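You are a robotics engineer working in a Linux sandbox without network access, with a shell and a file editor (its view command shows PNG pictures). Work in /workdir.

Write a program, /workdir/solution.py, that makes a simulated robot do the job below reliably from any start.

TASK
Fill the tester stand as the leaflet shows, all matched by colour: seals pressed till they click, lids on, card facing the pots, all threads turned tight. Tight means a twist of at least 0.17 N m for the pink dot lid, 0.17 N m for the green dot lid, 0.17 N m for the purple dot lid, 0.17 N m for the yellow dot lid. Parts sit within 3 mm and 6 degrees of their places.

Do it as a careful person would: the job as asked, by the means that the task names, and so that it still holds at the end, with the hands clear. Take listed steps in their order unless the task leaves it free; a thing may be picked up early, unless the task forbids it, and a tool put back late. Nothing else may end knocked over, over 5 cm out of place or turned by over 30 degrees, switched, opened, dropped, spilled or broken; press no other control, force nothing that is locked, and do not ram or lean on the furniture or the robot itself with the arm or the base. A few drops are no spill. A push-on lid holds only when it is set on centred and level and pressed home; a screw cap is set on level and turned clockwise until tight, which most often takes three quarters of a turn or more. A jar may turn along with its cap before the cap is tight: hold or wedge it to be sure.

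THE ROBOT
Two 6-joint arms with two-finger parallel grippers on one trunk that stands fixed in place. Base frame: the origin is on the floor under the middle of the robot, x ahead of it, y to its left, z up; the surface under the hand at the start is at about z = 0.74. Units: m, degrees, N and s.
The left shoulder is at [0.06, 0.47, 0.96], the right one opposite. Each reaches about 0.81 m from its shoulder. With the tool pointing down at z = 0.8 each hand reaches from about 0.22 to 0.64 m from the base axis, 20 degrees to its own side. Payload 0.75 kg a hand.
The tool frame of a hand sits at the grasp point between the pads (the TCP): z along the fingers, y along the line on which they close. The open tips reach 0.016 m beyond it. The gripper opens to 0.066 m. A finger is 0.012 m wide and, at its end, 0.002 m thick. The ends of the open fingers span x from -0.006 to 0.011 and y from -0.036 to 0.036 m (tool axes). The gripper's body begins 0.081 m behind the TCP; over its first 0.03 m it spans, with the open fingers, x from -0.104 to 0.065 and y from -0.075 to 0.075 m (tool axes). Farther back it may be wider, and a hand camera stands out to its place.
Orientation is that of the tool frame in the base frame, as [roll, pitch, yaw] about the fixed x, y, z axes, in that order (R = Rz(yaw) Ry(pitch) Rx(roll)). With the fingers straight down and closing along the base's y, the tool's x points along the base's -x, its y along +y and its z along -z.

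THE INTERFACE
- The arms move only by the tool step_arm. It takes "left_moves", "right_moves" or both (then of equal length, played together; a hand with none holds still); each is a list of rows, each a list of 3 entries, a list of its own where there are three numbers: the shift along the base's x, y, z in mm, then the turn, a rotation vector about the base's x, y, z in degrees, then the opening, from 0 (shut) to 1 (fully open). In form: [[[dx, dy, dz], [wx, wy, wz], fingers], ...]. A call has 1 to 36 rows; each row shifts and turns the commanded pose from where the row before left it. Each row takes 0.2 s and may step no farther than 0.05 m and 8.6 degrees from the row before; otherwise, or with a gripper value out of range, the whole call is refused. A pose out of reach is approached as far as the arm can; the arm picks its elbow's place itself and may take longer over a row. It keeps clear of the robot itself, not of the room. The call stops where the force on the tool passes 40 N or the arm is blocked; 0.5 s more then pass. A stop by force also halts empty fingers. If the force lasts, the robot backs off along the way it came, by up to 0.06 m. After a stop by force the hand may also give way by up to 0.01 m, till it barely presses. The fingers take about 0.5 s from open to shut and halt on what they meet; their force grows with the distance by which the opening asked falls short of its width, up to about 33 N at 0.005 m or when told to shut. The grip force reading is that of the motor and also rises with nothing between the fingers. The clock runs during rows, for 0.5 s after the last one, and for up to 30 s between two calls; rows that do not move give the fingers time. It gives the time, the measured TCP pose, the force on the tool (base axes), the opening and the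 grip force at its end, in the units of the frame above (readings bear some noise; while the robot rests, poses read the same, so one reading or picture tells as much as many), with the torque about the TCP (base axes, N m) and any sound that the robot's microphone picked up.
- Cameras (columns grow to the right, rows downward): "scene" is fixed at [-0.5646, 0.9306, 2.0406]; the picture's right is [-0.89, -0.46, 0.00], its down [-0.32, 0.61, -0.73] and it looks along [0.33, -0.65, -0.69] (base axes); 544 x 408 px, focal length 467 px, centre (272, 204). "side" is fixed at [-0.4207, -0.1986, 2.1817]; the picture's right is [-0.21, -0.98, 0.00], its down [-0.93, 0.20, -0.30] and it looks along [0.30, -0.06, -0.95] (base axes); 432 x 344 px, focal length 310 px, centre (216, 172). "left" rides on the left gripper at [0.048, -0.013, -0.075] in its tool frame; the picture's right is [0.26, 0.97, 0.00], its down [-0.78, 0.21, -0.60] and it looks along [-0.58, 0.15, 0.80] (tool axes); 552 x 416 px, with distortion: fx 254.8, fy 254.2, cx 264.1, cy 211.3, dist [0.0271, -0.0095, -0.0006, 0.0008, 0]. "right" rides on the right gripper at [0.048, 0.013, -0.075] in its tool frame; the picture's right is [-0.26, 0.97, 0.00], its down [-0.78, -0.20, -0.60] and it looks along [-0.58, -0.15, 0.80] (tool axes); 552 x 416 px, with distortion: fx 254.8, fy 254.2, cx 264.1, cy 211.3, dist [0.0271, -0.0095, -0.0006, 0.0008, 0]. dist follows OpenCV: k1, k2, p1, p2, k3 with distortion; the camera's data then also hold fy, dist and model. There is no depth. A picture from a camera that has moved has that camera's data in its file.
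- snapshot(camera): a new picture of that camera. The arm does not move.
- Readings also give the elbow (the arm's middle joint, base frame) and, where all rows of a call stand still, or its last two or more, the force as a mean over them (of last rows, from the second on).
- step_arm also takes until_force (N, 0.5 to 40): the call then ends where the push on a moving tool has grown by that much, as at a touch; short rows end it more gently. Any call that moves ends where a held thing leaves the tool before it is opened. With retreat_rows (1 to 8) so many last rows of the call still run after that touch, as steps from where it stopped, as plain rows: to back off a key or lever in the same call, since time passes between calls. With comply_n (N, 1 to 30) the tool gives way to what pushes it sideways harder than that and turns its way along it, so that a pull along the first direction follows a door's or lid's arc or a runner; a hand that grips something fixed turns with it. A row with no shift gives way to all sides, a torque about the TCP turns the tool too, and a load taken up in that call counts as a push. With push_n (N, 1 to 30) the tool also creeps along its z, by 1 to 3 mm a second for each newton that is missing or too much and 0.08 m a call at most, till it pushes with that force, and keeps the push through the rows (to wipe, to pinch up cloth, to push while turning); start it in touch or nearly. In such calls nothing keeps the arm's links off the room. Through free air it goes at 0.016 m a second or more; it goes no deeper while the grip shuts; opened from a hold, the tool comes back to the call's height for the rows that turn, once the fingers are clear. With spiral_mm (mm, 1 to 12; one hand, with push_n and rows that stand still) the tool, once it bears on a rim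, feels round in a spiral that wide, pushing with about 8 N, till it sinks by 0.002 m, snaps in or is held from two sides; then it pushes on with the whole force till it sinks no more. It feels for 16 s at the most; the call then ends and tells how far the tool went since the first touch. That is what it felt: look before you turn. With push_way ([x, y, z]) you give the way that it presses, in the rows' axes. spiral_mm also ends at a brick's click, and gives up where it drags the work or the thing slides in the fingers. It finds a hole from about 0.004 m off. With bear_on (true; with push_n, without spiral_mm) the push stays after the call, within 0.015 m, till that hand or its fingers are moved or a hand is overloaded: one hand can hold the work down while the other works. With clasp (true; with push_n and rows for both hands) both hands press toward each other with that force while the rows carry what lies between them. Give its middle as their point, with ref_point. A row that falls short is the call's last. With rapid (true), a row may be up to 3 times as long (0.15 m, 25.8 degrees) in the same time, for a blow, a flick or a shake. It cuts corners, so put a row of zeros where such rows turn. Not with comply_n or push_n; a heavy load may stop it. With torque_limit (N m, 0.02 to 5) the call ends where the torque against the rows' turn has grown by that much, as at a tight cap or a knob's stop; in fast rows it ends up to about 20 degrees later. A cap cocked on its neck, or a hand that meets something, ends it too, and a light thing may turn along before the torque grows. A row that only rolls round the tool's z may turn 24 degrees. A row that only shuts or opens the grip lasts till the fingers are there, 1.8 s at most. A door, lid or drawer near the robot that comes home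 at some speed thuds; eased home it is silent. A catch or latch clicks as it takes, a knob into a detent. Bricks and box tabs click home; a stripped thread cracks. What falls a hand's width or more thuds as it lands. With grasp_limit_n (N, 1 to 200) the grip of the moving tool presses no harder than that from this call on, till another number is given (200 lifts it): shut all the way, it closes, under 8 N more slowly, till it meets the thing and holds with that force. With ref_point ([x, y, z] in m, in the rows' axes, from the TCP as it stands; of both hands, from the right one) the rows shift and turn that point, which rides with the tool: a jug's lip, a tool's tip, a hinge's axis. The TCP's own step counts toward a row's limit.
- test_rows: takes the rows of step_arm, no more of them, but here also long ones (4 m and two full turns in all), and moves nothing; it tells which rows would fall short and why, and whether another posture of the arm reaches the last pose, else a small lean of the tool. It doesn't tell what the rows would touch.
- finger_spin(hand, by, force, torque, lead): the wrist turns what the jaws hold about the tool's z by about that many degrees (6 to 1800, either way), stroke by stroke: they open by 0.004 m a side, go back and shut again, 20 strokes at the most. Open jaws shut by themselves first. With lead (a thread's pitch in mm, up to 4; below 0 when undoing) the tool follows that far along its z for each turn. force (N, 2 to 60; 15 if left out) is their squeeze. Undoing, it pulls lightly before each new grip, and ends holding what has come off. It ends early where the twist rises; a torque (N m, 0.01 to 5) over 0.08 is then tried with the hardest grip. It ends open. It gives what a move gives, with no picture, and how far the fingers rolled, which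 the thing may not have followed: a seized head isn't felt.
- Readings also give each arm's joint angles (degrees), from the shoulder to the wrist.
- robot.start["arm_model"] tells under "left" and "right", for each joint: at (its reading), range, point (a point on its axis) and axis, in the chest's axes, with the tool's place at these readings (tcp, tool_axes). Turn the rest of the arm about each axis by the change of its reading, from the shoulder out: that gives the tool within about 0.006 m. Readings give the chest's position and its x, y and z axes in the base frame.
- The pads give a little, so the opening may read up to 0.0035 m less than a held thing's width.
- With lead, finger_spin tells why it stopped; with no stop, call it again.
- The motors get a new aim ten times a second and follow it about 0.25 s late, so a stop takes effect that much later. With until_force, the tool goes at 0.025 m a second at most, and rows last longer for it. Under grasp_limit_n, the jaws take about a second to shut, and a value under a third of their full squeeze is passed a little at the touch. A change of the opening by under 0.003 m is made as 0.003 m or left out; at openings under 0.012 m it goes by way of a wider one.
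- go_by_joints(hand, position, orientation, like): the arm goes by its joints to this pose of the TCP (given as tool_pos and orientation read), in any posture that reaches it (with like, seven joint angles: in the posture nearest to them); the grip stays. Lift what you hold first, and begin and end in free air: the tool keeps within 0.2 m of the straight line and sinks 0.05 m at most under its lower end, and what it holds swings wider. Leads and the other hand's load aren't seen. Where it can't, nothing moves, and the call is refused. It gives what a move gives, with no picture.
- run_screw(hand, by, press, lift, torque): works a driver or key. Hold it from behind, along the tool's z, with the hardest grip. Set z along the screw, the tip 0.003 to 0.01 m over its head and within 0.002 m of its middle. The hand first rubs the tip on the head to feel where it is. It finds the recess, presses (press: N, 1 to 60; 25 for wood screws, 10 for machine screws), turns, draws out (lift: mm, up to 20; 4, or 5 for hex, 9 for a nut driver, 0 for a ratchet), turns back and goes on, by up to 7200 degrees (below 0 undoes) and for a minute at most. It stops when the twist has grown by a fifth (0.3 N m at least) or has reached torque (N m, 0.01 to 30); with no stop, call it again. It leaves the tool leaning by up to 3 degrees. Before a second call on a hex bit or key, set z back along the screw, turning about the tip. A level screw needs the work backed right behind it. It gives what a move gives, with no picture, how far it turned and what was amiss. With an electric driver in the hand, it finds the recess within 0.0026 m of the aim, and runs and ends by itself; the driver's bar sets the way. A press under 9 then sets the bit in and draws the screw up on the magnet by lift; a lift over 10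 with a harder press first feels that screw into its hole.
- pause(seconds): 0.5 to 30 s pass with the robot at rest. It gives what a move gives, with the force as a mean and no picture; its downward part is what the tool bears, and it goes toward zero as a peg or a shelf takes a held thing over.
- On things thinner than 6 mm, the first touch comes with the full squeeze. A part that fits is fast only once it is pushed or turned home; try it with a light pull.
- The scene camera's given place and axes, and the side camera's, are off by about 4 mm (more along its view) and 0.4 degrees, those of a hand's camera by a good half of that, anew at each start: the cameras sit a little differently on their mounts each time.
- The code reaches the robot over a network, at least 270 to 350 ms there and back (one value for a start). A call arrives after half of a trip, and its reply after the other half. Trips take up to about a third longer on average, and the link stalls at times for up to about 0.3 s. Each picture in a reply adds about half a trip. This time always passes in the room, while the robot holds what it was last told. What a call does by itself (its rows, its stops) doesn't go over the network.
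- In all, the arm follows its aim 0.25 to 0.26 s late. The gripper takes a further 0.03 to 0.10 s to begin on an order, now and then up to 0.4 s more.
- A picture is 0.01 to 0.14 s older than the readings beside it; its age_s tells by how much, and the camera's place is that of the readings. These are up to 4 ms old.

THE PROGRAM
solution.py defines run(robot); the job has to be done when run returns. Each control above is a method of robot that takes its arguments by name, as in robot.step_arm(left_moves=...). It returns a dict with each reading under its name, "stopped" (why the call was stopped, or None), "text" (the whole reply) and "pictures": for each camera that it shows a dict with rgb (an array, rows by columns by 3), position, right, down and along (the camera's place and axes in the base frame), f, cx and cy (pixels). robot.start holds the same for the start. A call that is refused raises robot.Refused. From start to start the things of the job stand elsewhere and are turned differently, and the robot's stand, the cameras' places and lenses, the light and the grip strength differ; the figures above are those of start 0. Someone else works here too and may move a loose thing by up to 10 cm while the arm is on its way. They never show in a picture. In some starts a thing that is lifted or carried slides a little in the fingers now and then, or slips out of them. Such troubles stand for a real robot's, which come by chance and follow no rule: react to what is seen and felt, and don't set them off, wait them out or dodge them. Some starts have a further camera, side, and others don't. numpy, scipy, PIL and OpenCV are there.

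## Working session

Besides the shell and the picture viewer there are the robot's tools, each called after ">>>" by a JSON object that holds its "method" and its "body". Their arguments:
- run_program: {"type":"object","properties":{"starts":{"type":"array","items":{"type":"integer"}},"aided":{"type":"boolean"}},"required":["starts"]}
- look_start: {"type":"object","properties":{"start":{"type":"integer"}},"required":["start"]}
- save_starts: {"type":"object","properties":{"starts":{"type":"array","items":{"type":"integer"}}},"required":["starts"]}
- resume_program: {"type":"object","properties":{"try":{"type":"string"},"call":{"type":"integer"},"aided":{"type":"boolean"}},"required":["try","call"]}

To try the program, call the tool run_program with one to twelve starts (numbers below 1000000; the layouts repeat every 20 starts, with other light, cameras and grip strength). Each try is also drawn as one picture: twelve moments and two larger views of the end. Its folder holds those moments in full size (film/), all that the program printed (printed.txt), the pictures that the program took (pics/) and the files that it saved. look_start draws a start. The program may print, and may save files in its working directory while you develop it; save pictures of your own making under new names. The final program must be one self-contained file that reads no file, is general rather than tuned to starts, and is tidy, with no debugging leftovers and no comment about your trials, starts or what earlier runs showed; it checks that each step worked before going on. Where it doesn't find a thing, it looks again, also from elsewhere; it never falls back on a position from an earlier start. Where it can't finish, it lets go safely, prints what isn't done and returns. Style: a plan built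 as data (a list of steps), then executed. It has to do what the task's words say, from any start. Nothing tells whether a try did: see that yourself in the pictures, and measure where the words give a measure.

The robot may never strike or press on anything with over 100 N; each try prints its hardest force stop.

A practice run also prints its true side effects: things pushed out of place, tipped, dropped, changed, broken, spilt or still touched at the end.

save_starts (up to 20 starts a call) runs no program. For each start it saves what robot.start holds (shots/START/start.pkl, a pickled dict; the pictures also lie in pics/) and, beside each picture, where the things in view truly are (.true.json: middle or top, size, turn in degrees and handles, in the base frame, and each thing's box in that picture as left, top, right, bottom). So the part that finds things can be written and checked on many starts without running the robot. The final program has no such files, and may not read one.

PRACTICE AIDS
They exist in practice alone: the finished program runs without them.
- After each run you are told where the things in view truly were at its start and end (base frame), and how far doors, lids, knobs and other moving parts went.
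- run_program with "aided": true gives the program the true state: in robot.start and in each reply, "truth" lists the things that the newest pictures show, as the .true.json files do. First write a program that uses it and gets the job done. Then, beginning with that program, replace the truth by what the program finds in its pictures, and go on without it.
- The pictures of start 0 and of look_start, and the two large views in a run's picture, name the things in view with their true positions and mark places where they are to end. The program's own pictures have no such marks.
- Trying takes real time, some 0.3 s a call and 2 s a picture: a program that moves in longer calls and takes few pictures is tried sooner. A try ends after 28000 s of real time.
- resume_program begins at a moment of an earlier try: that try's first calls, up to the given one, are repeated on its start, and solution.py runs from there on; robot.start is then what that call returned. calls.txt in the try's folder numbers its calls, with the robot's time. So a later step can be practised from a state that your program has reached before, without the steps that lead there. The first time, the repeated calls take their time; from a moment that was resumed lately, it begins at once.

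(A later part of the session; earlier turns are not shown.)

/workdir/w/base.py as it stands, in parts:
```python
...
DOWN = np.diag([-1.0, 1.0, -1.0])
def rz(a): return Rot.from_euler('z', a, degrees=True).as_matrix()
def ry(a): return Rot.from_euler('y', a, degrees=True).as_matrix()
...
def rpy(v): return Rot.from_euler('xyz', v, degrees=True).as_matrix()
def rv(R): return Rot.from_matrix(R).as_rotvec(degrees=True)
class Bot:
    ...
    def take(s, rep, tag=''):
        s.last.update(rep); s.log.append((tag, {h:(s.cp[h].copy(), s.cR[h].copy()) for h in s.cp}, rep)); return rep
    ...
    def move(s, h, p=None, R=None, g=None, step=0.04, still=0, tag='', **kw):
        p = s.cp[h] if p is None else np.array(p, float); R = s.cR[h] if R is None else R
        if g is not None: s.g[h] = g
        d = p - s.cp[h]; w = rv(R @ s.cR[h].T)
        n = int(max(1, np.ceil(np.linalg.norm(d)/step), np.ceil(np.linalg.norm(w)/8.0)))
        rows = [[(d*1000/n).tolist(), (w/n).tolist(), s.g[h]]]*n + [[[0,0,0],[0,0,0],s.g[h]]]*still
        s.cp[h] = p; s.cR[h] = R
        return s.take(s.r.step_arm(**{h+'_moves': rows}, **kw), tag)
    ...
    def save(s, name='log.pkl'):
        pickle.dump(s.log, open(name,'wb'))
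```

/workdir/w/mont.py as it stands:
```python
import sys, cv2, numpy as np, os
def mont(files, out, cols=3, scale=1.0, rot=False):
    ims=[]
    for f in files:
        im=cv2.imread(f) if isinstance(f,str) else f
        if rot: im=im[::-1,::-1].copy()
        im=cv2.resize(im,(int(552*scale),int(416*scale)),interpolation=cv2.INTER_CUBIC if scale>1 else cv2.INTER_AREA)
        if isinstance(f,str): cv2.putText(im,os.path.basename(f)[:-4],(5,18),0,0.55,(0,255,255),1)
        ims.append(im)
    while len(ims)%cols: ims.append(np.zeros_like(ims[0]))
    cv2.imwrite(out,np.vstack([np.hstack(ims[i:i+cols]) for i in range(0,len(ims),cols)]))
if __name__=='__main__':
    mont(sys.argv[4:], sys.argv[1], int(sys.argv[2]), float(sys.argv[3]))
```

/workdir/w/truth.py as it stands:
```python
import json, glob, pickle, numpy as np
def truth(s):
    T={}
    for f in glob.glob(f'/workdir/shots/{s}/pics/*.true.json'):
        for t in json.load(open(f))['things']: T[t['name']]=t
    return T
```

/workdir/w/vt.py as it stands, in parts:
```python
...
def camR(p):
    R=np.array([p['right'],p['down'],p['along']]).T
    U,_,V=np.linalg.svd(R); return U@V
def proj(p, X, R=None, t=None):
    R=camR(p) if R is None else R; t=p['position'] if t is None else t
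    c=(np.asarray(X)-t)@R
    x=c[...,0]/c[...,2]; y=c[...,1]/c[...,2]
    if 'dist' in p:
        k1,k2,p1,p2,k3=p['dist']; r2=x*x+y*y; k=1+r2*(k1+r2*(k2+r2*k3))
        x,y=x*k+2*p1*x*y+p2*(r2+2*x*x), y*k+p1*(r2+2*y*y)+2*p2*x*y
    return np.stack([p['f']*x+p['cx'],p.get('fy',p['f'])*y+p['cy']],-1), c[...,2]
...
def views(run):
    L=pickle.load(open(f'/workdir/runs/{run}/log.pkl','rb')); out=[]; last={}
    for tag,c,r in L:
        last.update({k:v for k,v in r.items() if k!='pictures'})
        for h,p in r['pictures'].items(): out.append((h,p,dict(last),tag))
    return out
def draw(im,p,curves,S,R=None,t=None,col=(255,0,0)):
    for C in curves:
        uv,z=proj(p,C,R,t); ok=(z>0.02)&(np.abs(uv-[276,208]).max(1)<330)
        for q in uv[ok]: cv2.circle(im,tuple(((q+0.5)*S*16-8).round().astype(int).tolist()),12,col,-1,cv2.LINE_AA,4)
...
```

View /workdir/w/a.png

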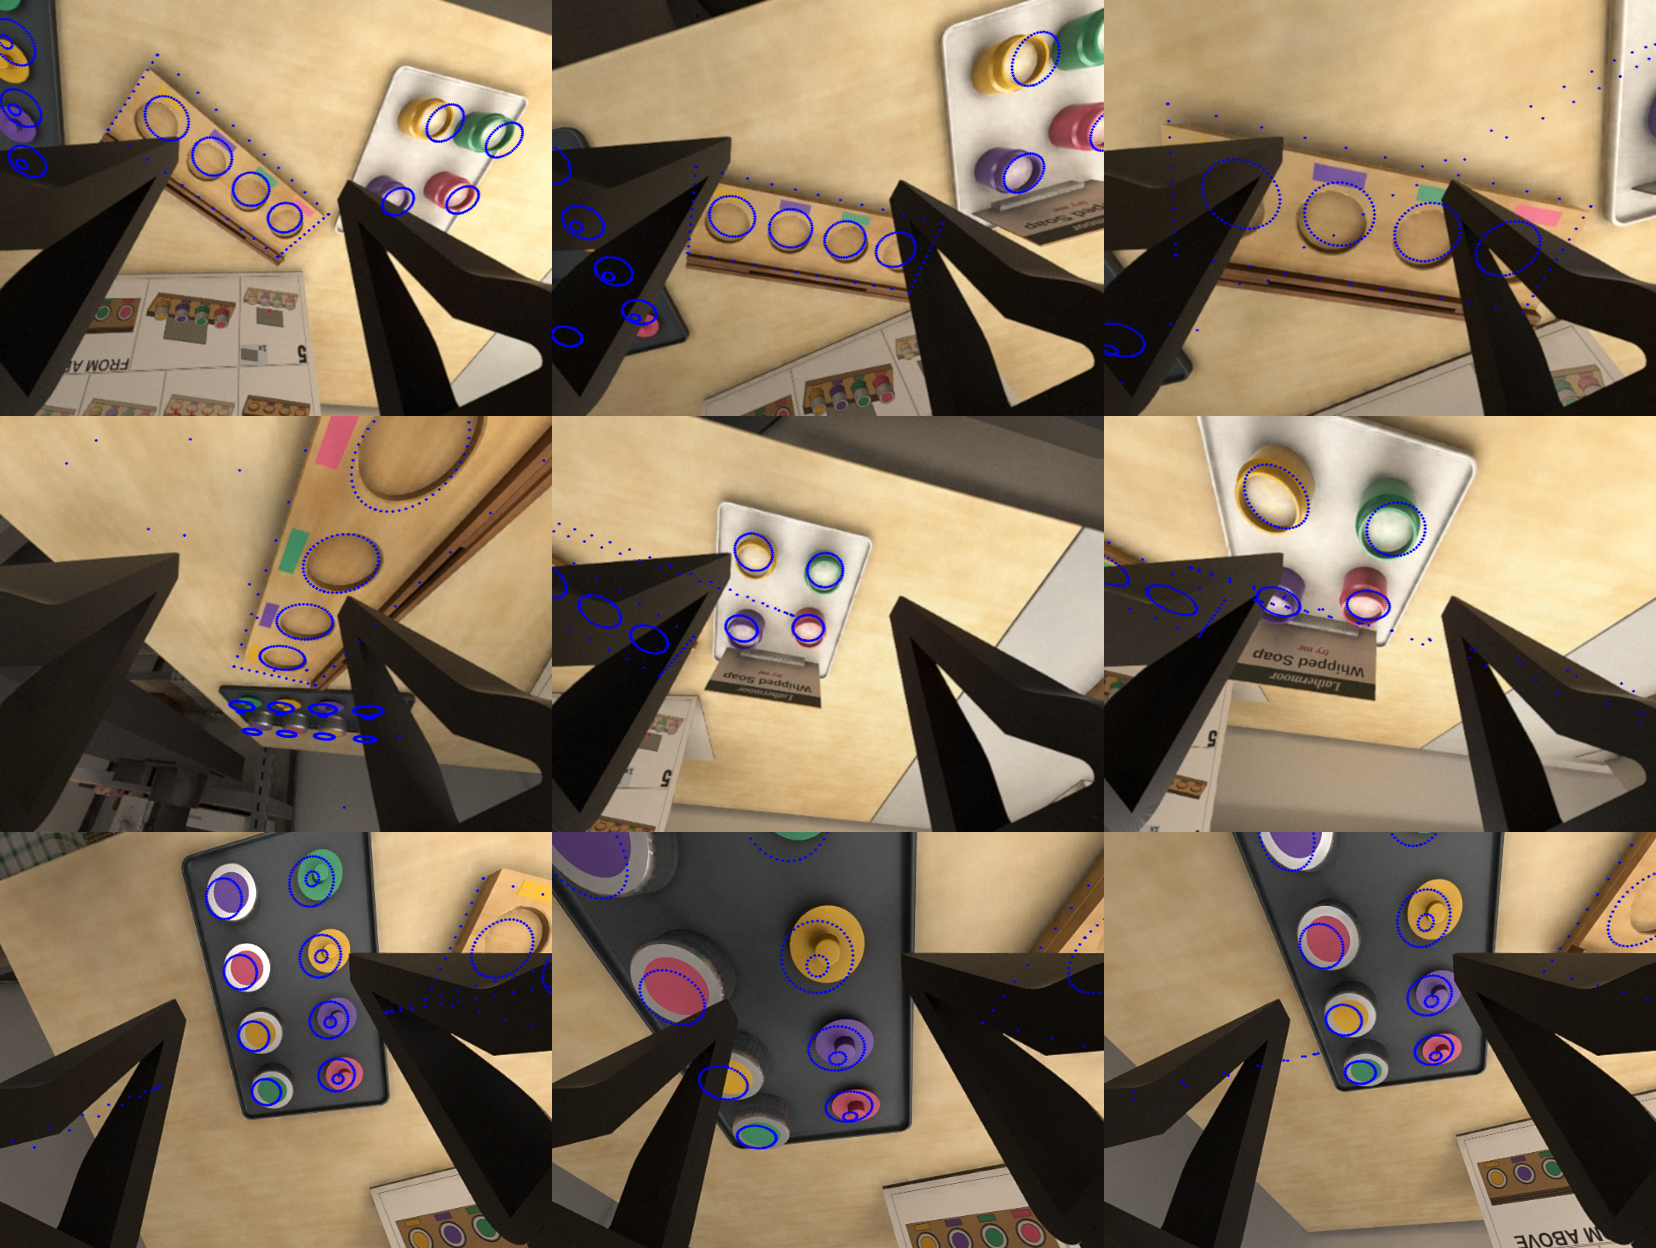

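```bash
cd /workdir; cat > w/kin.py <<'EOF'
import numpy as np
from base import *
SH={'left':np.array([.06,.47,.96]),'right':np.array([.06,-.47,.96])}
L1=np.hypot(.3,.06); A1=np.degrees(np.arctan2(.06,.3)); L2=.3; L3=.2
# q = (azimuth, shoulder, elbow, forearm roll, wrist pitch, roll), right-arm signs
def fk(h,q,frames=False):
    R0=rz(q[0]); R1=R0@ry(q[1]); e=SH[h]+R1@[.06,0,.3]; R2=R1@ry(q[2]); w=e+R2@[0,0,L2]
    R3=R2@rz(q[3]); R4=R3@ry(q[4]); R5=R4@rz(q[5]); p=w+R5@[0,0,L3]
    if frames: return p,R5,[(SH[h],R0[:,2]),(SH[h],R0[:,1]),(e,R1[:,1]),(e,R2[:,2]),(w,R3[:,1]),(w,R4[:,2])]
    return p,R5
def ik(h,p,R,near=None):
    w=p-L3*R[:,2]-SH[h]; az=np.degrees(np.arctan2(w[1],w[0])); r=np.hypot(w[0],w[1]); d=np.linalg.norm(w)
    if d>L1+L2: return None
    a=np.degrees(np.arctan2(r,w[2])); b=np.degrees(np.arccos((L1*L1+d*d-L2*L2)/(2*L1*d))); c=np.degrees(np.arccos((L2*L2+d*d-L1*L1)/(2*L2*d)))
    q1=a-b-A1; q2=a+c-q1
    M=(rz(az)@ry(q1+q2)).T@R
    q4=np.degrees(np.arccos(np.clip(M[2,2],-1,1))); q3=np.degrees(np.arctan2(M[1,2],M[0,2])); q5=np.degrees(np.arctan2(M[2,1],-M[2,0]))
    return np.array([az,q1,q2,q3,q4,q5])
def qread(h,j):
    j=np.array(j,float)[[0,1,3,4,5,6]]
    return j*([-1,1,1,-1,1,-1] if h=='left' else 1)
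def jac(h,q):
    p,R,F=fk(h,q,True)
    return np.array([np.r_[np.cross(a,p-o),a] for o,a in F]).T
EOF
cat > w/fit.py <<'EOF'
from vt import *
from scipy.optimize import least_squares
from scipy.ndimage import map_coordinates
G0=dict(top=.016,wy=-.005,wr=.0255,wd=.006,pitch=.07,ty=-.043,tw=.02,th=.006,r0=.036,r1=.043,r2=.047,rt=.028,
        pr=.0225,pi=.019,ph=.042,pb=.0245,ps=.028,sr=.021,sz=.006,kr=.0065,dr=.017,lr=.023,hl=.15,hw=.055)
def seg(a,b,n):
    a=np.array(a,float);b=np.array(b,float); t=(np.arange(n)+.5)/n
    return a+t[:,None]*(b-a), np.tile((b-a)/np.linalg.norm(b-a),(n,1))
def ring(c,r,n=40):
    a=np.arange(n)*2*np.pi/n; d=np.stack([np.cos(a),np.sin(a),0*a],1)
    return np.array(c)+r*d, np.stack([-d[:,1],d[:,0],0*a],1)
def model(G,T,cam,which):
    out=[]
    def add(name,PT,R=np.eye(3),o=0,vis=None):
        P=PT[0]@R.T+o; out.append((name,P,PT[1]@R.T,np.ones(len(P),bool) if vis is None else vis(P,PT[1]@R.T)))
    far=lambda P,Tn:((P-cam)*np.cross(Tn,[0,0,1])).sum(1)/np.linalg.norm(P-cam,axis=1)>.25
    near=lambda P,Tn:((P-cam)*np.cross(Tn,[0,0,1])).sum(1)/np.linalg.norm(P-cam,axis=1)<-.25
    for n,t in T.items():
        c=np.array(t['centre'],float)
        if n.endswith('pot'):
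            add('rim',ring([c[0],c[1],.744+G['ph']],G['pr']),vis=lambda P,Tn:~near(P,Tn)&far(P,Tn))
            add('rin',ring([c[0],c[1],.744+G['ph']],G['pi']),vis=near)
            add('foot',ring([c[0],c[1],.744],G['pb']),vis=lambda P,Tn:((P-cam)*np.cross(Tn,[0,0,1])).sum(1)/np.linalg.norm(P-cam,axis=1)<-.3)
        if 'seal' in n: add('disc',ring([c[0],c[1],.744+G['sz']],G['sr']),vis=lambda P,Tn:((P-cam)*np.cross(Tn,[0,0,1])).sum(1)>-1)
        if 'dot' in n: add('dot',ring([c[0],c[1],.768],G['dr']))
        if 'stand' in n:
            R=rz(t['yaw']); o=np.array([c[0],c[1],.74]); z=G['top']; lc=(cam-o)@R
            for k in np.array([-1.5,-.5,.5,1.5])*G['pitch']:
                add('well',ring([k,G['wy'],z],G['wr']),R,o,far)
                add('wbot',ring([k,G['wy'],z-G['wd']],G['wr']),R,o,lambda P,Tn:((P-cam)*np.cross(Tn,[0,0,1])).sum(1)/np.linalg.norm(P-cam,axis=1)>.45)
                x0,x1,y0,y1=k-G['tw'],k+G['tw'],G['ty']-G['th'],G['ty']+G['th']
                for a,b,m in (((x0,y0),(x1,y0),8),((x1,y0),(x1,y1),3),((x1,y1),(x0,y1),8),((x0,y1),(x0,y0),3)): add('tag',seg([*a,z],[*b,z],m),R,o)
            hl,hw=G['hl'],G['hw']
            if lc[1]<G['r0']: add('rail0',seg([-hl,G['r0'],z],[hl,G['r0'],z],30),R,o)
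            if lc[1]<hw: add('rail3',seg([-hl,hw,G['rt']],[hl,hw,G['rt']],30),R,o)
            add('front',seg([-hl,-hw,z],[hl,-hw,z],30),R,o)
            for s in (-1,1): add('end',seg([s*hl,-hw,z],[s*hl,G['r0'],z],12),R,o)
    out=[o for o in out if o[0] in which]
    return np.concatenate([[o[0]]*len(o[1]) for o in out]),np.vstack([o[1] for o in out]),np.vstack([o[2] for o in out]),np.concatenate([o[3] for o in out])
def prep(p):
    im=cv2.GaussianBlur(p['rgb'].astype(np.float32),(0,0),.7)
    return im
def fmask(p):
    g=cv2.GaussianBlur(p['rgb'],(0,0),1.5).max(2)<50
    n,l,st,_=cv2.connectedComponentsWithStats(g.astype(np.uint8))
    m=np.zeros(g.shape,np.uint8)
    tips={'l':0}
    return m
def search(p,im,mask,P,Tn,R,t,W):
    uv,z=proj(p,P,R,t); uv2,_=proj(p,P+Tn*1e-4,R,t); d=uv2-uv; d/=np.linalg.norm(d,axis=1,keepdims=True)+1e-12
    n=np.stack([d[:,1],-d[:,0]],1); s=np.arange(-W-1,W+1.01,.5)
    ok=(z>.03)&(z<.45)&(uv[:,0]>W+2)&(uv[:,0]<549-W)&(uv[:,1]>W+2)&(uv[:,1]<413-W)
    uv=np.where(ok[:,None],uv,100); n=np.where(ok[:,None],n,0)
    Q=(uv[:,None]+s[None,:,None]*n[:,None]).astype(np.float32)
    pr=cv2.remap(im,Q[...,0],Q[...,1],cv2.INTER_LINEAR); ok&=~cv2.remap(mask,Q[...,0],Q[...,1],cv2.INTER_NEAREST).any(1)
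    g=np.linalg.norm(pr[:,2:]-pr[:,:-2],axis=2); s=s[1:-1]
    pk=(g[:,1:-1]>=g[:,2:])&(g[:,1:-1]>g[:,:-2])
    k=((g[:,1:-1]*pk)*np.exp(-.5*(s[1:-1]/W)**2)).argmax(1)+1; i=np.arange(len(k))
    a,b,c=g[i,k-1],g[i,k],g[i,k+1]; off=s[k]+.25*(a-c)/np.minimum(a-2*b+c,-1e-6)
    ok&=pk[i,k-1]&(b>5)
    return ok,uv+np.clip(off,-W,W)[:,None]*n,n,b
def apply(R,t,x): return Rot.from_rotvec(x[3:]).as_matrix()@R, t+x[:3]
EOF
python3 -c "
import sys; sys.path.insert(0,'w')
from vt import *; from kin import *
V=views('003_start0')
for h,p,r,_ in V[::4]:
    q=qread(h,r[h+'_joint angles']); P,R=fk(h,q); print(h,(P-r[h+'_tool_pos'])*1000, rv(R@rpy(r[h+'_orientation']).T), ik(h,np.array(r[h+'_tool_pos']),rpy(r[h+'_orientation']))-q)
# finger masks from the darkest-common pixels
for h in ('left','right'):
    A=np.array([p['rgb'].max(2) for hh,p,_,_ in V if hh==h]); m=(np.percentile(A,80,axis=0)<(95 if h=='left' else 66)).astype(np.uint8)
    cv2.imwrite(f'w/mask_{h}.png',m*255)
from mont import mont
mont(['w/mask_left.png','w/mask_right.png'],'w/a.png',2,1)
"
```

```text
left [ 0.2023 -0.4168 -0.6358] [ 0.0233 -0.0353 -0.1322] [ 0.0337 -0.3624  0.5871 -0.0451 -0.2299 -0.0895]
left [ 0.5105  0.0844 -0.5165] [-0.0115  0.0468  0.081 ] [-0.0653 -0.1289  0.1315  0.0423 -0.0301  0.0018]
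left [ 0.1592 -0.5381 -0.2587] [-0.0251  0.0236 -0.044 ] [ 0.0096 -0.1005  0.1091  0.0417  0.0061 -0.0446]
left [ 0.5615 -0.5221  0.4684] [-0.0237  0.015  -0.0134] [ 0.0037 -0.0536  0.1888  0.0163 -0.1364 -0.0047]
left [ 0.2826 -0.2675 -0.2522] [ 0.0187  0.1127 -0.0904] [-0.0069 -0.1365  0.1305  0.0824 -0.0895 -0.154 ]
right [ 0.1271  0.588  -0.4542] [-0.0262 -0.012   0.0379] [-0.0721 -0.1011  0.0792  0.0172  0.0268 -0.036 ]
right [ 0.097   0.5929 -0.2018] [-0.0473  0.0192  0.1154] [-0.0345 -0.0791  0.1104 -0.0899  0.0063  0.1871]
right [ 0.2011 -0.223  -0.4384] [-0.0132  0.049   0.0106] [ 0.0503 -0.0728  0.0149 -0.0174  0.0095  0.0688]
```

View /workdir/w/a.png

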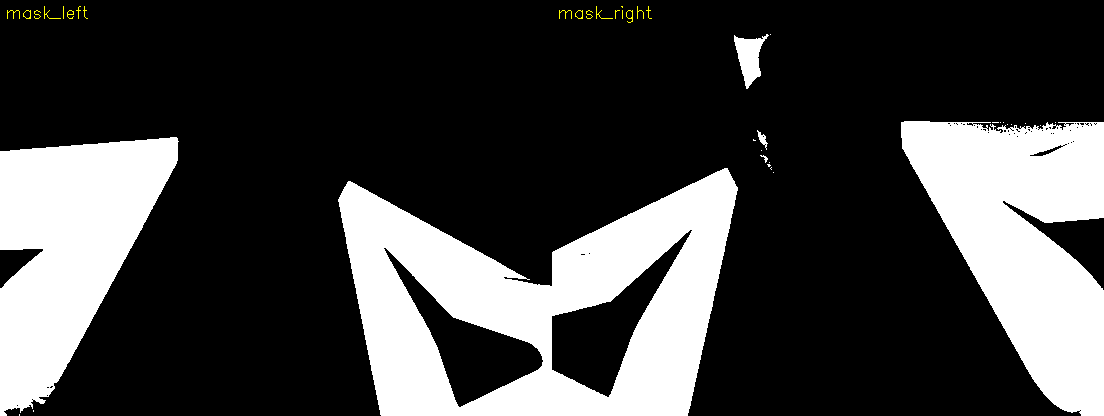

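```bash
cd /workdir; cat > w/ba.py <<'EOF'
from fit import *
from kin import *
from mont import mont
import json
V=views('003_start0'); T=truth(0)
M={'left':[[(0,148),(180,134),(181,163),(40,416),(0,416)],[(348,177),(335,200),(378,416),(552,416),(552,282),(525,274)]],
   'right':[[(0,248),(177,164),(189,188),(140,416),(0,416)],[(346,118),(552,118),(552,416),(500,416),(346,150)]]}
masks={}
for h in M:
    m=np.zeros((416,552),np.uint8)
    for P in M[h]: cv2.fillPoly(m,[np.array(P)],1)
    masks[h]=m
G=dict(G0); which=['rim','rin','foot','disc','dot','well','wbot','tag','rail0','rail3','front','end']
poses=[]; ims=[prep(v[1]) for v in V]
rng=np.random.default_rng(0)
def fitpose(i,R,t,Ws,wh=which):
    h,p,r,_=V[i]
    for W in Ws:
        N,P,Tn,vis=model(G,T,t,wh); ok,uv,n,b=search(p,ims[i],masks[h],P,Tn,R,t,W); ok&=vis
        if ok.sum()<10: return R,t,0
        R0,t0=camR(p),p['position']
        def f(x):
            R1,t1=apply(R,t,x); e=((proj(p,P[ok],R1,t1)[0]-uv[ok])*n[ok]).sum(1)
            return np.r_[e,(t1-t0)/.02,rv(R1@R0.T)/5]
        s=least_squares(f,np.zeros(6),loss='cauchy',f_scale=max(.5,W/4),max_nfev=6); R,t=apply(R,t,s.x)
    e=s.fun[:-6]
    return R,t,(np.exp(-e**2/1.)*np.minimum(b[ok],25)).sum()
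for i,(h,p,r,_) in enumerate(V):
    best=None
    for k in range(14):
        x=np.r_[rng.normal(0,.003,3),rng.normal(0,.02,3)]*(k>0)
        c=fitpose(i,*apply(camR(p),p['position'],x),[12,9,6,4,3,2])
        if best is None or c[2]>best[2]: best=c
    poses.append(best[:2])
keys=[k for k in G if k not in('hl','hw','r1','r2','ps','lr','kr','ph','rt')]
for it in range(5):
    D=[]
    for i,(h,p,r,_) in enumerate(V):
        R,t=poses[i]; N,P,Tn,vis=model(G,T,t,which); ok,uv,n,b=search(p,ims[i],masks[h],P,Tn,R,t,4 if it<3 else 2); ok&=vis
        e=((proj(p,P[ok],R,t)[0]-uv[ok])*n[ok]).sum(1); Jg=[];Jp=[]
        for k in keys:
            G2=dict(G);G2[k]+=1e-5; Jg.append((((proj(p,model(G2,T,t,which)[1][ok],R,t)[0]-uv[ok])*n[ok]).sum(1)-e)/1e-5)
        for k in range(6): Jp.append((((proj(p,P[ok],*apply(R,t,np.eye(6)[k]*1e-5))[0]-uv[ok])*n[ok]).sum(1)-e)/1e-5)
        J=np.zeros((len(e),len(keys)+6*len(V))); J[:,:len(keys)]=np.array(Jg).T; J[:,len(keys)+6*i:len(keys)+6*i+6]=np.array(Jp).T
        D.append((J,e))
    J=np.vstack([d[0] for d in D]); e=np.concatenate([d[1] for d in D]); x=np.zeros(J.shape[1])
    for k in range(8):
        w=1/(1+((e+J@x)/.5)**2); x=-np.linalg.solve(J.T@(J*w[:,None])+np.eye(len(x))*1e3,J.T@(w*e))
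    for k,d in zip(keys,x): G[k]+=d
    poses=[apply(*poses[i],x[len(keys)+6*i:len(keys)+6*i+6]) for i in range(len(V))]
    print(np.median(np.abs(e)),{k:round(float(G[k])*1000,2) for k in keys})
out=[]
for i,(h,p,r,_) in enumerate(V):
    R,t=poses[i]; R0,t0=camR(p),p['position']; dR=R@R0.T
    tcp=np.array(r[h+'_tool_pos']); q=qread(h,r[h+'_joint angles'])
    print(i,h,'rot',rv(dR).round(1),'cam',((t-t0)*1000).round(1),'tcp',((t+dR@(tcp-t0)-tcp)*1000).round(1),'q',q.round(0))
    im=p['rgb'][:,:,::-1].copy(); N,P,Tn,vis=model(G,T,t,which); draw(im,p,[P[vis]],1,R,t); out.append(im)
pickle.dump((G,poses),open('/workdir/w/ba3.pkl','wb'))
mont([out[i] for i in (0,1,5,7,9,14,20,21,28)],'/workdir/w/a.png',3,1)
EOF
cd w; time python3 ba.py
```

```text
0.5497086644083148 {'top': 18.59, 'wy': -7.02, 'wr': 24.85, 'wd': 6.44, 'pitch': 71.83, 'ty': -44.8, 'tw': 18.29, 'th': 6.08, 'r0': 34.02, 'pr': 20.2, 'pi': 19.75, 'pb': 23.14, 'sr': 20.92, 'sz': 6.37, 'dr': 16.84}
0.3853700384458745 {'top': 18.89, 'wy': -7.46, 'wr': 25.05, 'wd': 7.01, 'pitch': 73.72, 'ty': -44.83, 'tw': 17.99, 'th': 6.07, 'r0': 34.24, 'pr': 19.19, 'pi': 20.57, 'pb': 23.45, 'sr': 20.91, 'sz': 6.45, 'dr': 16.84}
0.3278849422849426 {'top': 19.12, 'wy': -7.48, 'wr': 24.96, 'wd': 7.12, 'pitch': 73.94, 'ty': -44.86, 'tw': 17.96, 'th': 6.03, 'r0': 34.56, 'pr': 18.96, 'pi': 20.76, 'pb': 23.45, 'sr': 20.92, 'sz': 6.49, 'dr': 16.84}
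0.28262212872008846 {'top': 19.38, 'wy': -7.51, 'wr': 24.87, 'wd': 7.24, 'pitch': 73.92, 'ty': -44.8, 'tw': 17.98, 'th': 5.98, 'r0': 33.61, 'pr': 18.81, 'pi': 20.89, 'pb': 23.36, 'sr': 20.91, 'sz': 6.55, 'dr': 16.83}
0.27196577190974836 {'top': 19.49, 'wy': -7.56, 'wr': 24.86, 'wd': 7.24, 'pitch': 73.92, 'ty': -44.82, 'tw': 17.98, 'th': 5.97, 'r0': 32.95, 'pr': 18.75, 'pi': 20.96, 'pb': 23.31, 'sr': 20.91, 'sz': 6.59, 'dr': 16.83}
0 left rot [ 0.1  2.  -2.3] cam [2.1 9.7 1.2] tcp [-0.3  8.4  0. ] q [-48.  51.  18.  -7. 118. -51.]
1 left rot [-0.1  2.6 -1.8] cam [5.3 7.7 3.4] tcp [1.4 6.7 2.2] q [-51.  47.  38.  -6. 109. -23.]
2 left rot [-0.1  2.1 -1.3] cam [2.9 6.2 2.6] tcp [-0.3  5.3  1.5] q [-51.  46.  53.  -5.  94. -22.]
3 left rot [-0.1  0.4 -0.7] cam [ 3.4  6.3 -8.1] tcp [ 2.8  5.4 -8.4] q [-44.  26.  99.   5.  41. -18.]
4 left rot [-0.5  2.  -1. ] cam [1.8 5.6 1.6] tcp [-1.3  4.3  0.6] q [-41.  43.  68.  -3.  83. -11.]
5 left rot [-0.7  1.3 -1.8] cam [-0.8 11.3 -1.3] tcp [-3.   9.2 -2. ] q [-47.  69.  17.  -5. 107. -19.]
6 left rot [-0.5  1.7 -1.7] cam [ 5.1  3.5 -0.7] tcp [1.5 3.8 0.6] q [-43.  48.  61. -17.  71.  81.]
7 left rot [-0.9  1.7 -1.5] cam [ 4.2  3.  -1.3] tcp [0.8 2.8 0.4] q [-32.  42.  66. -17.  74.  92.]
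8 left rot [-1.8 -1.9 -1.2] cam [ -6.5  14.6 -26.3] tcp [ -4.3  11.4 -24.5] q [-51.  20.  84.  14.  68. -55.]
9 left rot [ 0.1  1.4 -1.1] cam [-2.3  0.2 -1.5] tcp [-4.  -0.5 -2.5] q [-28. -13. 116.  -2.  80. -27.]
10 left rot [ 1.4  1.8 -0.2] cam [2.9 4.3 0.9] tcp [ 1.1  5.5 -0.9] q [-51. -16. 143.  18.  44. -63.]
11 left rot [ 1.6  1.6 -0. ] cam [3.2 4.3 0.5] tcp [ 1.6  5.9 -1. ] q [-51. -11. 146.  22.  36. -67.]
12 left rot [-0.5  2.2 -1. ] cam [2.4 2.8 3. ] tcp [-0.6  1.7  1.9] q [-35.   1. 132.  -9.  58. -29.]
13 left rot [ 2.  -0.7  1.1] cam [7.8 5.5 1. ] tcp [7.7 7.8 2.4] q [ -82.   -9.  158.   70.   50. -138.]
14 left rot [ 0.6  1.8 -0.5] cam [ 1.7  3.9 -0.9] tcp [-0.1  4.1 -2.8] q [-31. -12. 138.  12.  41. -39.]
15 left rot [ 0.5  2.  -0.8] cam [ 1.2  3.5 -0.2] tcp [-0.8  3.1 -2.4] q [-29. -13. 129.  10.  51. -34.]
16 left rot [ 0.8  1.6 -0.3] cam [ 0.7  1.1 -1.9] tcp [-0.9  1.6 -3.6] q [-23.  -2. 121.   8.  47. -28.]
17 left rot [ 1.1 -1.4 -1.6] cam [-13.1  -6.3  -2.5] tcp [-10.7  -5.5  -1.5] q [-17.  18.  93.  -4.  83. -16.]
18 left rot [-2.1  1.5 -1.6] cam [ 5.8  2.  -5.9] tcp [ 2.5 -0.3 -3.7] q [ -7.   6. 112. -19.  64.  91.]
19 left rot [ 0.5  1.9 -1.2] cam [-0.   5.5 -0.6] tcp [-1.8  4.7 -2.7] q [-40. -23. 118.  10.  74. -41.]
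20 right rot [-1.5  1.  -0.1] cam [ 7.5 -1.3 -2.5] tcp [ 6.  -3.5 -2.4] q [27. 26. 77.  9. 95. 26.]
21 right rot [-1.1  0.8 -0. ] cam [ 8.  -4.3 -1.6] tcp [ 7.  -5.7 -2. ] q [ 38.  26. 101.   0.  53.  37.]
22 right rot [-0.9  0.9  0.1] cam [ 8.3 -4.5 -1.3] tcp [ 7.2 -5.7 -1.9] q [ 38.  30. 102.   0.  48.  37.]
23 right rot [-0.9  1.1  0.1] cam [ 7.6 -3.4 -1.7] tcp [ 5.9 -4.8 -1.6] q [31. 46. 78. 15. 82. 26.]
24 right rot [ 0.4  1.2 -0.7] cam [ 2.8 -6.7 12.8] tcp [ 1.9 -7.5 11. ] q [ 50.  25. 122. -74.  27. 115.]
25 right rot [-1.   0.7 -0.1] cam [ 7.  -3.1 -2.8] tcp [ 6.1 -4.5 -3.1] q [ 29.  19. 114.   0.  47.  29.]
26 right rot [-1.2  0.7 -0.2] cam [ 6.8 -2.6 -2.3] tcp [ 5.8 -4.3 -2.6] q [ 29.  22. 114.   0.  44.  29.]
27 right rot [-0.2 -2.3 -1.2] cam [16.1 -0.2 -5.8] tcp [17.  -2.1 -2.4] q [ 56.  10. 148. -90.  28. 140.]
28 right rot [-0.9  0.5 -0.1] cam [ 6.8 -4.6 -3.3] tcp [ 6.1 -5.9 -3.5] q [ 33.  14. 102.   0.  64.  33.]
29 right rot [-3.4  2.3 -0.4] cam [  5.9  -8.5 -14. ] tcp [  2.9 -13.  -15. ] q [ 49.  63.  16.   0. 101.  49.]
real	0m42.216s
user	0m42.579s
sys	0m0.274s
```

View /workdir/w/a.png

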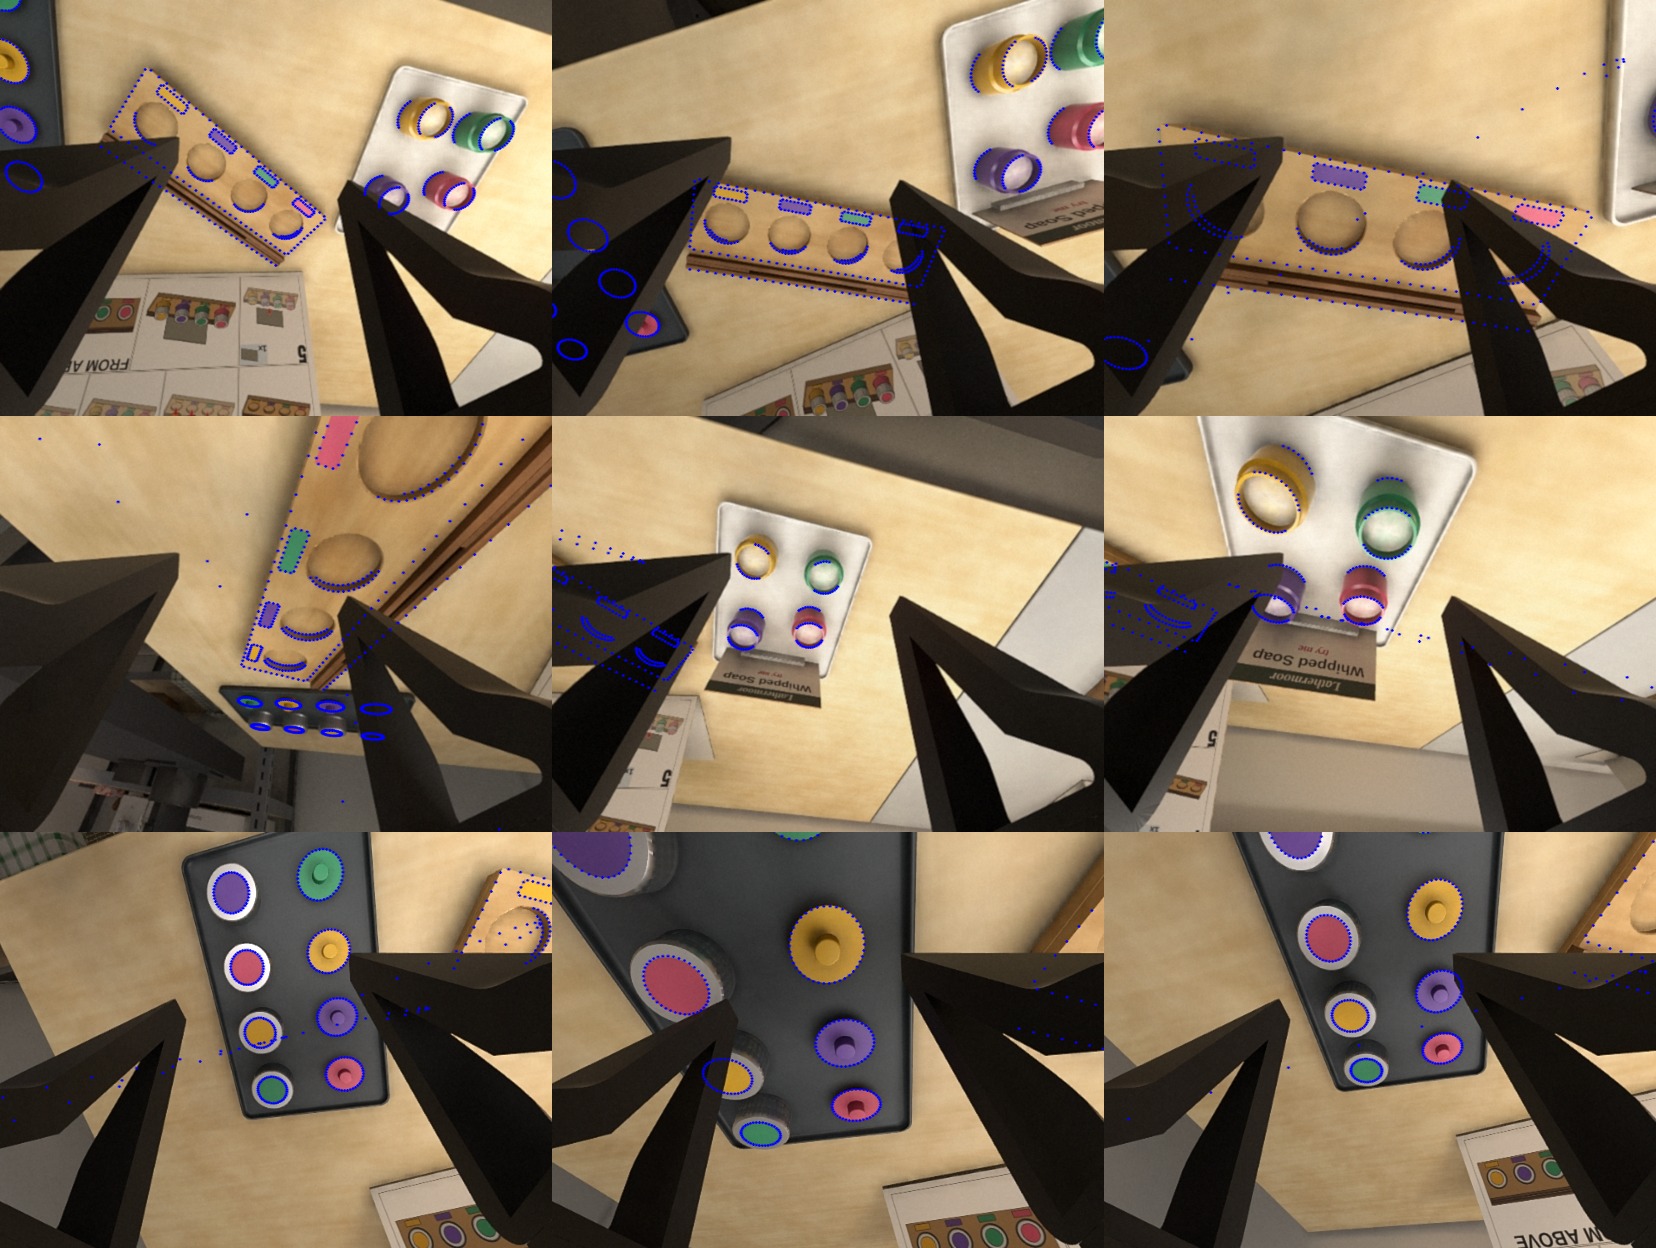

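```bash
cd /workdir; cat > w/mk.sh <<'EOF'
#!/bin/bash
# usage: mk.sh exp.py  -> solution.py = base + kin + experiment
cd /workdir; (cat w/base.py; grep -v '^from base' w/kin.py; cat $1) > solution.py
EOF
chmod +x w/mk.sh; cat > w/e1.py <<'EOF'
def run(robot):
    b = Bot(robot); h='right'
    print(robot.test_rows(right_moves=[[[0,0,-20],[0,0,0],1]])['text'])
    print(robot.test_rows(right_moves=[[[400,0,-20],[0,0,0],1]])['text'])
    b.move('left',[0.35,0.25,1.0])
    P=np.array([0.42,-0.15,0.85])
    def show(t):
        qc=ik(h,b.cp[h],b.cR[h]); qm=ik(h,b.p(h),b.R(h))
        print(t,((b.cp[h]-P)*1000).round(1),((b.p(h)-P)*1000).round(1),(qc-qm).round(2),qread(h,b.last[h+'_joint angles']),b.last[h+'_wrist_force'],b.last[h+'_torque'])
    b.move(h,P,DOWN); show('arrive')
    for i in range(4): b.take(robot.pause(seconds=0.5)); show('pause')
    b.take(robot.pause(seconds=10)); show('pause10')
    for ax in range(3):
        for d in [2]*6+[-2]*10+[2]*4:
            b.move(h,b.cp[h]+np.eye(3)[ax]*d/1000,still=1); show('ax%d'%ax)
    for ax in range(3):
        for d in [.7]*4+[-.7]*8+[.7]*4:
            b.move(h,R=Rot.from_rotvec(np.eye(3)[ax]*d,degrees=True).as_matrix()@b.cR[h],still=1); show('rot%d'%ax)
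    b.save()
EOF
w/mk.sh w/e1.py
```

```text
(no output)
```

>>> {"method": "run_program", "body": {"starts": [0]}}

```text
start 0: the program ran to its end; ended at 157 s after 117 calls; force stops 0; side effects: none; picture: runs/004_start0/film.png
truly, at the start (base frame, m): tester stand middle [0.49, 0.049, 0.754], turned -119.0 degrees; pink pot middle [0.438, 0.367, 0.765], turned -90.0 degrees; green pot middle [0.354, 0.367, 0.765], turned -90.0 degrees; purple pot middle [0.461, 0.28, 0.765], turned -78.0 degrees; yellow pot middle [0.354, 0.283, 0.765], turned -90.0 degrees; header card middle [0.511, 0.325, 0.794], turned -90.0 degrees; pink seal middle [0.535, -0.211, 0.752], turned 87.0 degrees; pink dot lid middle [0.393, -0.288, 0.756], turned 87.0 degrees; green seal middle [0.329, -0.201, 0.752], turned 87.0 degrees; green dot lid middle [0.531, -0.295, 0.756], turned 87.0 degrees; purple seal middle [0.467, -0.208, 0.752], turned 87.0 degrees; purple dot lid middle [0.325, -0.285, 0.756], turned 87.0 degrees; yellow seal middle [0.398, -0.205, 0.752], turned 87.0 degrees; yellow dot lid middle [0.462, -0.292, 0.756], turned 87.0 degrees; lid tray middle [0.43, -0.248, 0.745], turned -93.0 degrees; pot tray middle [0.422, 0.325, 0.75], turned -90.0 degrees
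truly, at the end (base frame, m): tester stand middle [0.49, 0.049, 0.754], turned -119.0 degrees; pink pot middle [0.438, 0.367, 0.765], turned -90.0 degrees; green pot middle [0.354, 0.367, 0.765], turned -90.0 degrees; purple pot middle [0.461, 0.28, 0.765], turned -78.0 degrees; yellow pot middle [0.354, 0.283, 0.765], turned -90.0 degrees; header card middle [0.511, 0.325, 0.794], turned -90.0 degrees; pink seal middle [0.535, -0.211, 0.752], turned 87.0 degrees; pink dot lid middle [0.393, -0.288, 0.756], turned 87.0 degrees; green seal middle [0.329, -0.201, 0.752], turned 87.0 degrees; green dot lid middle [0.531, -0.295, 0.756], turned 87.0 degrees; purple seal middle [0.467, -0.208, 0.752], turned 87.0 degrees; purple dot lid middle [0.325, -0.285, 0.756], turned 87.0 degrees; yellow seal middle [0.398, -0.205, 0.752], turned 87.0 degrees; yellow dot lid middle [0.462, -0.292, 0.756], turned 87.0 degrees; lid tray middle [0.43, -0.248, 0.745], turned -93.0 degrees; pot tray middle [0.422, 0.325, 0.75], turned -90.0 degrees
 0.12  1.08 -0.38] [42.1 31.9 86.  -0.6 62.2 42.4] [-3.0, -1.9, -1.5] [0.05, -0.07, -0.07]
rot1 [0. 0. 0.] [-6.6 -2.7 -2.8] [-0.26  0.72 -1.87 -0.06  0.8  -0.24] [41.9 31.9 85.1  0.1 63.4 41.8] [-3.7, -3.7, -0.3] [0.01, -0.05, -0.05]
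rot2 [0. 0. 0.] [-6.5 -2.5 -2.7] [-0.28  0.69 -1.8  -0.05  0.76 -0.35] [41.9 31.9 85.1  0.1 63.4 41.1] [-3.2, -2.2, 0.2] [-0.03, -0.06, -0.03]
rot2 [0. 0. 0.] [-6.4 -2.4 -2.7] [-0.25  0.7  -1.83 -0.13  0.83 -0.29] [41.9 31.9 85.1  0.2 63.4 40.5] [-3.0, -1.9, -0.3] [-0.01, -0.04, -0.06]
rot2 [0. 0. 0.] [-6.1 -2.8 -2.5] [-0.22  0.69 -1.76 -0.04  0.71 -0.3 ] [41.9 31.9 85.   0.  63.5 39.9] [-3.7, -3.5, -0.1] [-0.06, 0.0, -0.04]
rot2 [0. 0. 0.] [-6.1 -2.5 -2.4] [-0.25  0.66 -1.69 -0.04  0.67 -0.13] [41.8 31.9 85.   0.1 63.5 38.9] [-4.2, -1.7, 0.3] [-0.01, 0.0, -0.04]
rot2 [0. 0. 0.] [-6.  -2.4 -2.3] [-0.22  0.68 -1.71 -0.12  0.73  0.54] [41.8 31.9 85.   0.1 63.5 38.9] [-3.0, -2.8, 0.9] [-0.03, 0.01, 0.07]
rot2 [0. 0. 0.] [-5.8 -2.3 -2.2] [-0.21  0.66 -1.64 -0.13  0.69  0.35] [41.8 31.9 84.9  0.1 63.5 39.9] [-3.6, -2.2, 0.2] [-0.03, -0.04, 0.11]
rot2 [0. 0. 0.] [-5.1 -2.7 -2. ] [-0.17  0.64 -1.56  0.02  0.64  0.22] [41.8 31.9 84.8  0.  63.5 40.7] [-1.1, -1.6, 1.0] [-0.09, 0.04, 0.08]
rot2 [0. 0. 0.] [-4.8 -2.2 -2. ] [-0.19  0.63 -1.54  0.01  0.78  0.51] [41.8 32.  84.8  0.  63.4 41.1] [-1.9, -0.5, 0.8] [-0.06, -0.01, 0.1]
rot2 [0. 0. 0.] [-4.6 -1.8 -1.9] [-0.21  0.65 -1.56  0.    0.91  0.39] [41.8 32.  84.8  0.1 63.2 41.9] [-0.3, -0.5, -0.2] [-0.1, 0.05, 0.1]
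rot2 [0. 0. 0.] [-4.9 -2.9 -2. ] [-0.2   0.64 -1.56  0.17  0.65  0.33] [41.8 32.  84.8 -0.1 63.5 42.6] [-2.2, -2.4, 0.6] [-0.08, 0.05, 0.08]
rot2 [0. 0. 0.] [-4.3 -2.  -1.9] [-0.19  0.59 -1.46  0.08  0.8   0.57] [41.8 32.  84.8  0.  63.3 43.1] [-1.4, -0.8, 0.8] [-0.06, 0.04, 0.09]
rot2 [0. 0. 0.] [-4.6 -3.  -2.1] [-0.16  0.6  -1.52  0.16  0.64  0.07] [41.8 32.  84.8 -0.2 63.5 44.3] [-4.3, -3.8, 0.3] [0.05, -0.05, 0.03]
rot2 [0. 0. 0.] [-4.4 -2.6 -2. ] [-0.18  0.62 -1.54  0.16  0.77 -0.35] [41.8 32.  84.8 -0.1 63.4 44. ] [-0.8, -0.3, -0.2] [-0.12, 0.06, -0.03]
rot2 [0. 0. 0.] [-4.4 -2.5 -2.1] [-0.16  0.56 -1.44  0.08  0.67 -0.6 ] [41.8 32.  84.8 -0.1 63.4 43.6] [-2.2, -1.4, 0.0] [-0.12, 0.03, -0.05]
rot2 [0. 0. 0.] [-4.1 -1.8 -2.1] [-0.19  0.61 -1.54  0.08  1.   -0.43] [41.8 32.  84.8  0.  63.2 42.6] [-0.6, 0.0, 0.2] [-0.07, 0.03, -0.04]
rot2 [0. 0. 0.] [-4.5 -3.3 -1.8] [-0.16  0.61 -1.47  0.26  0.52 -0.47] [41.8 32.  84.8 -0.2 63.6 42. ] [-4.7, -4.2, 0.4] [0.08, -0.05, -0.07]
```

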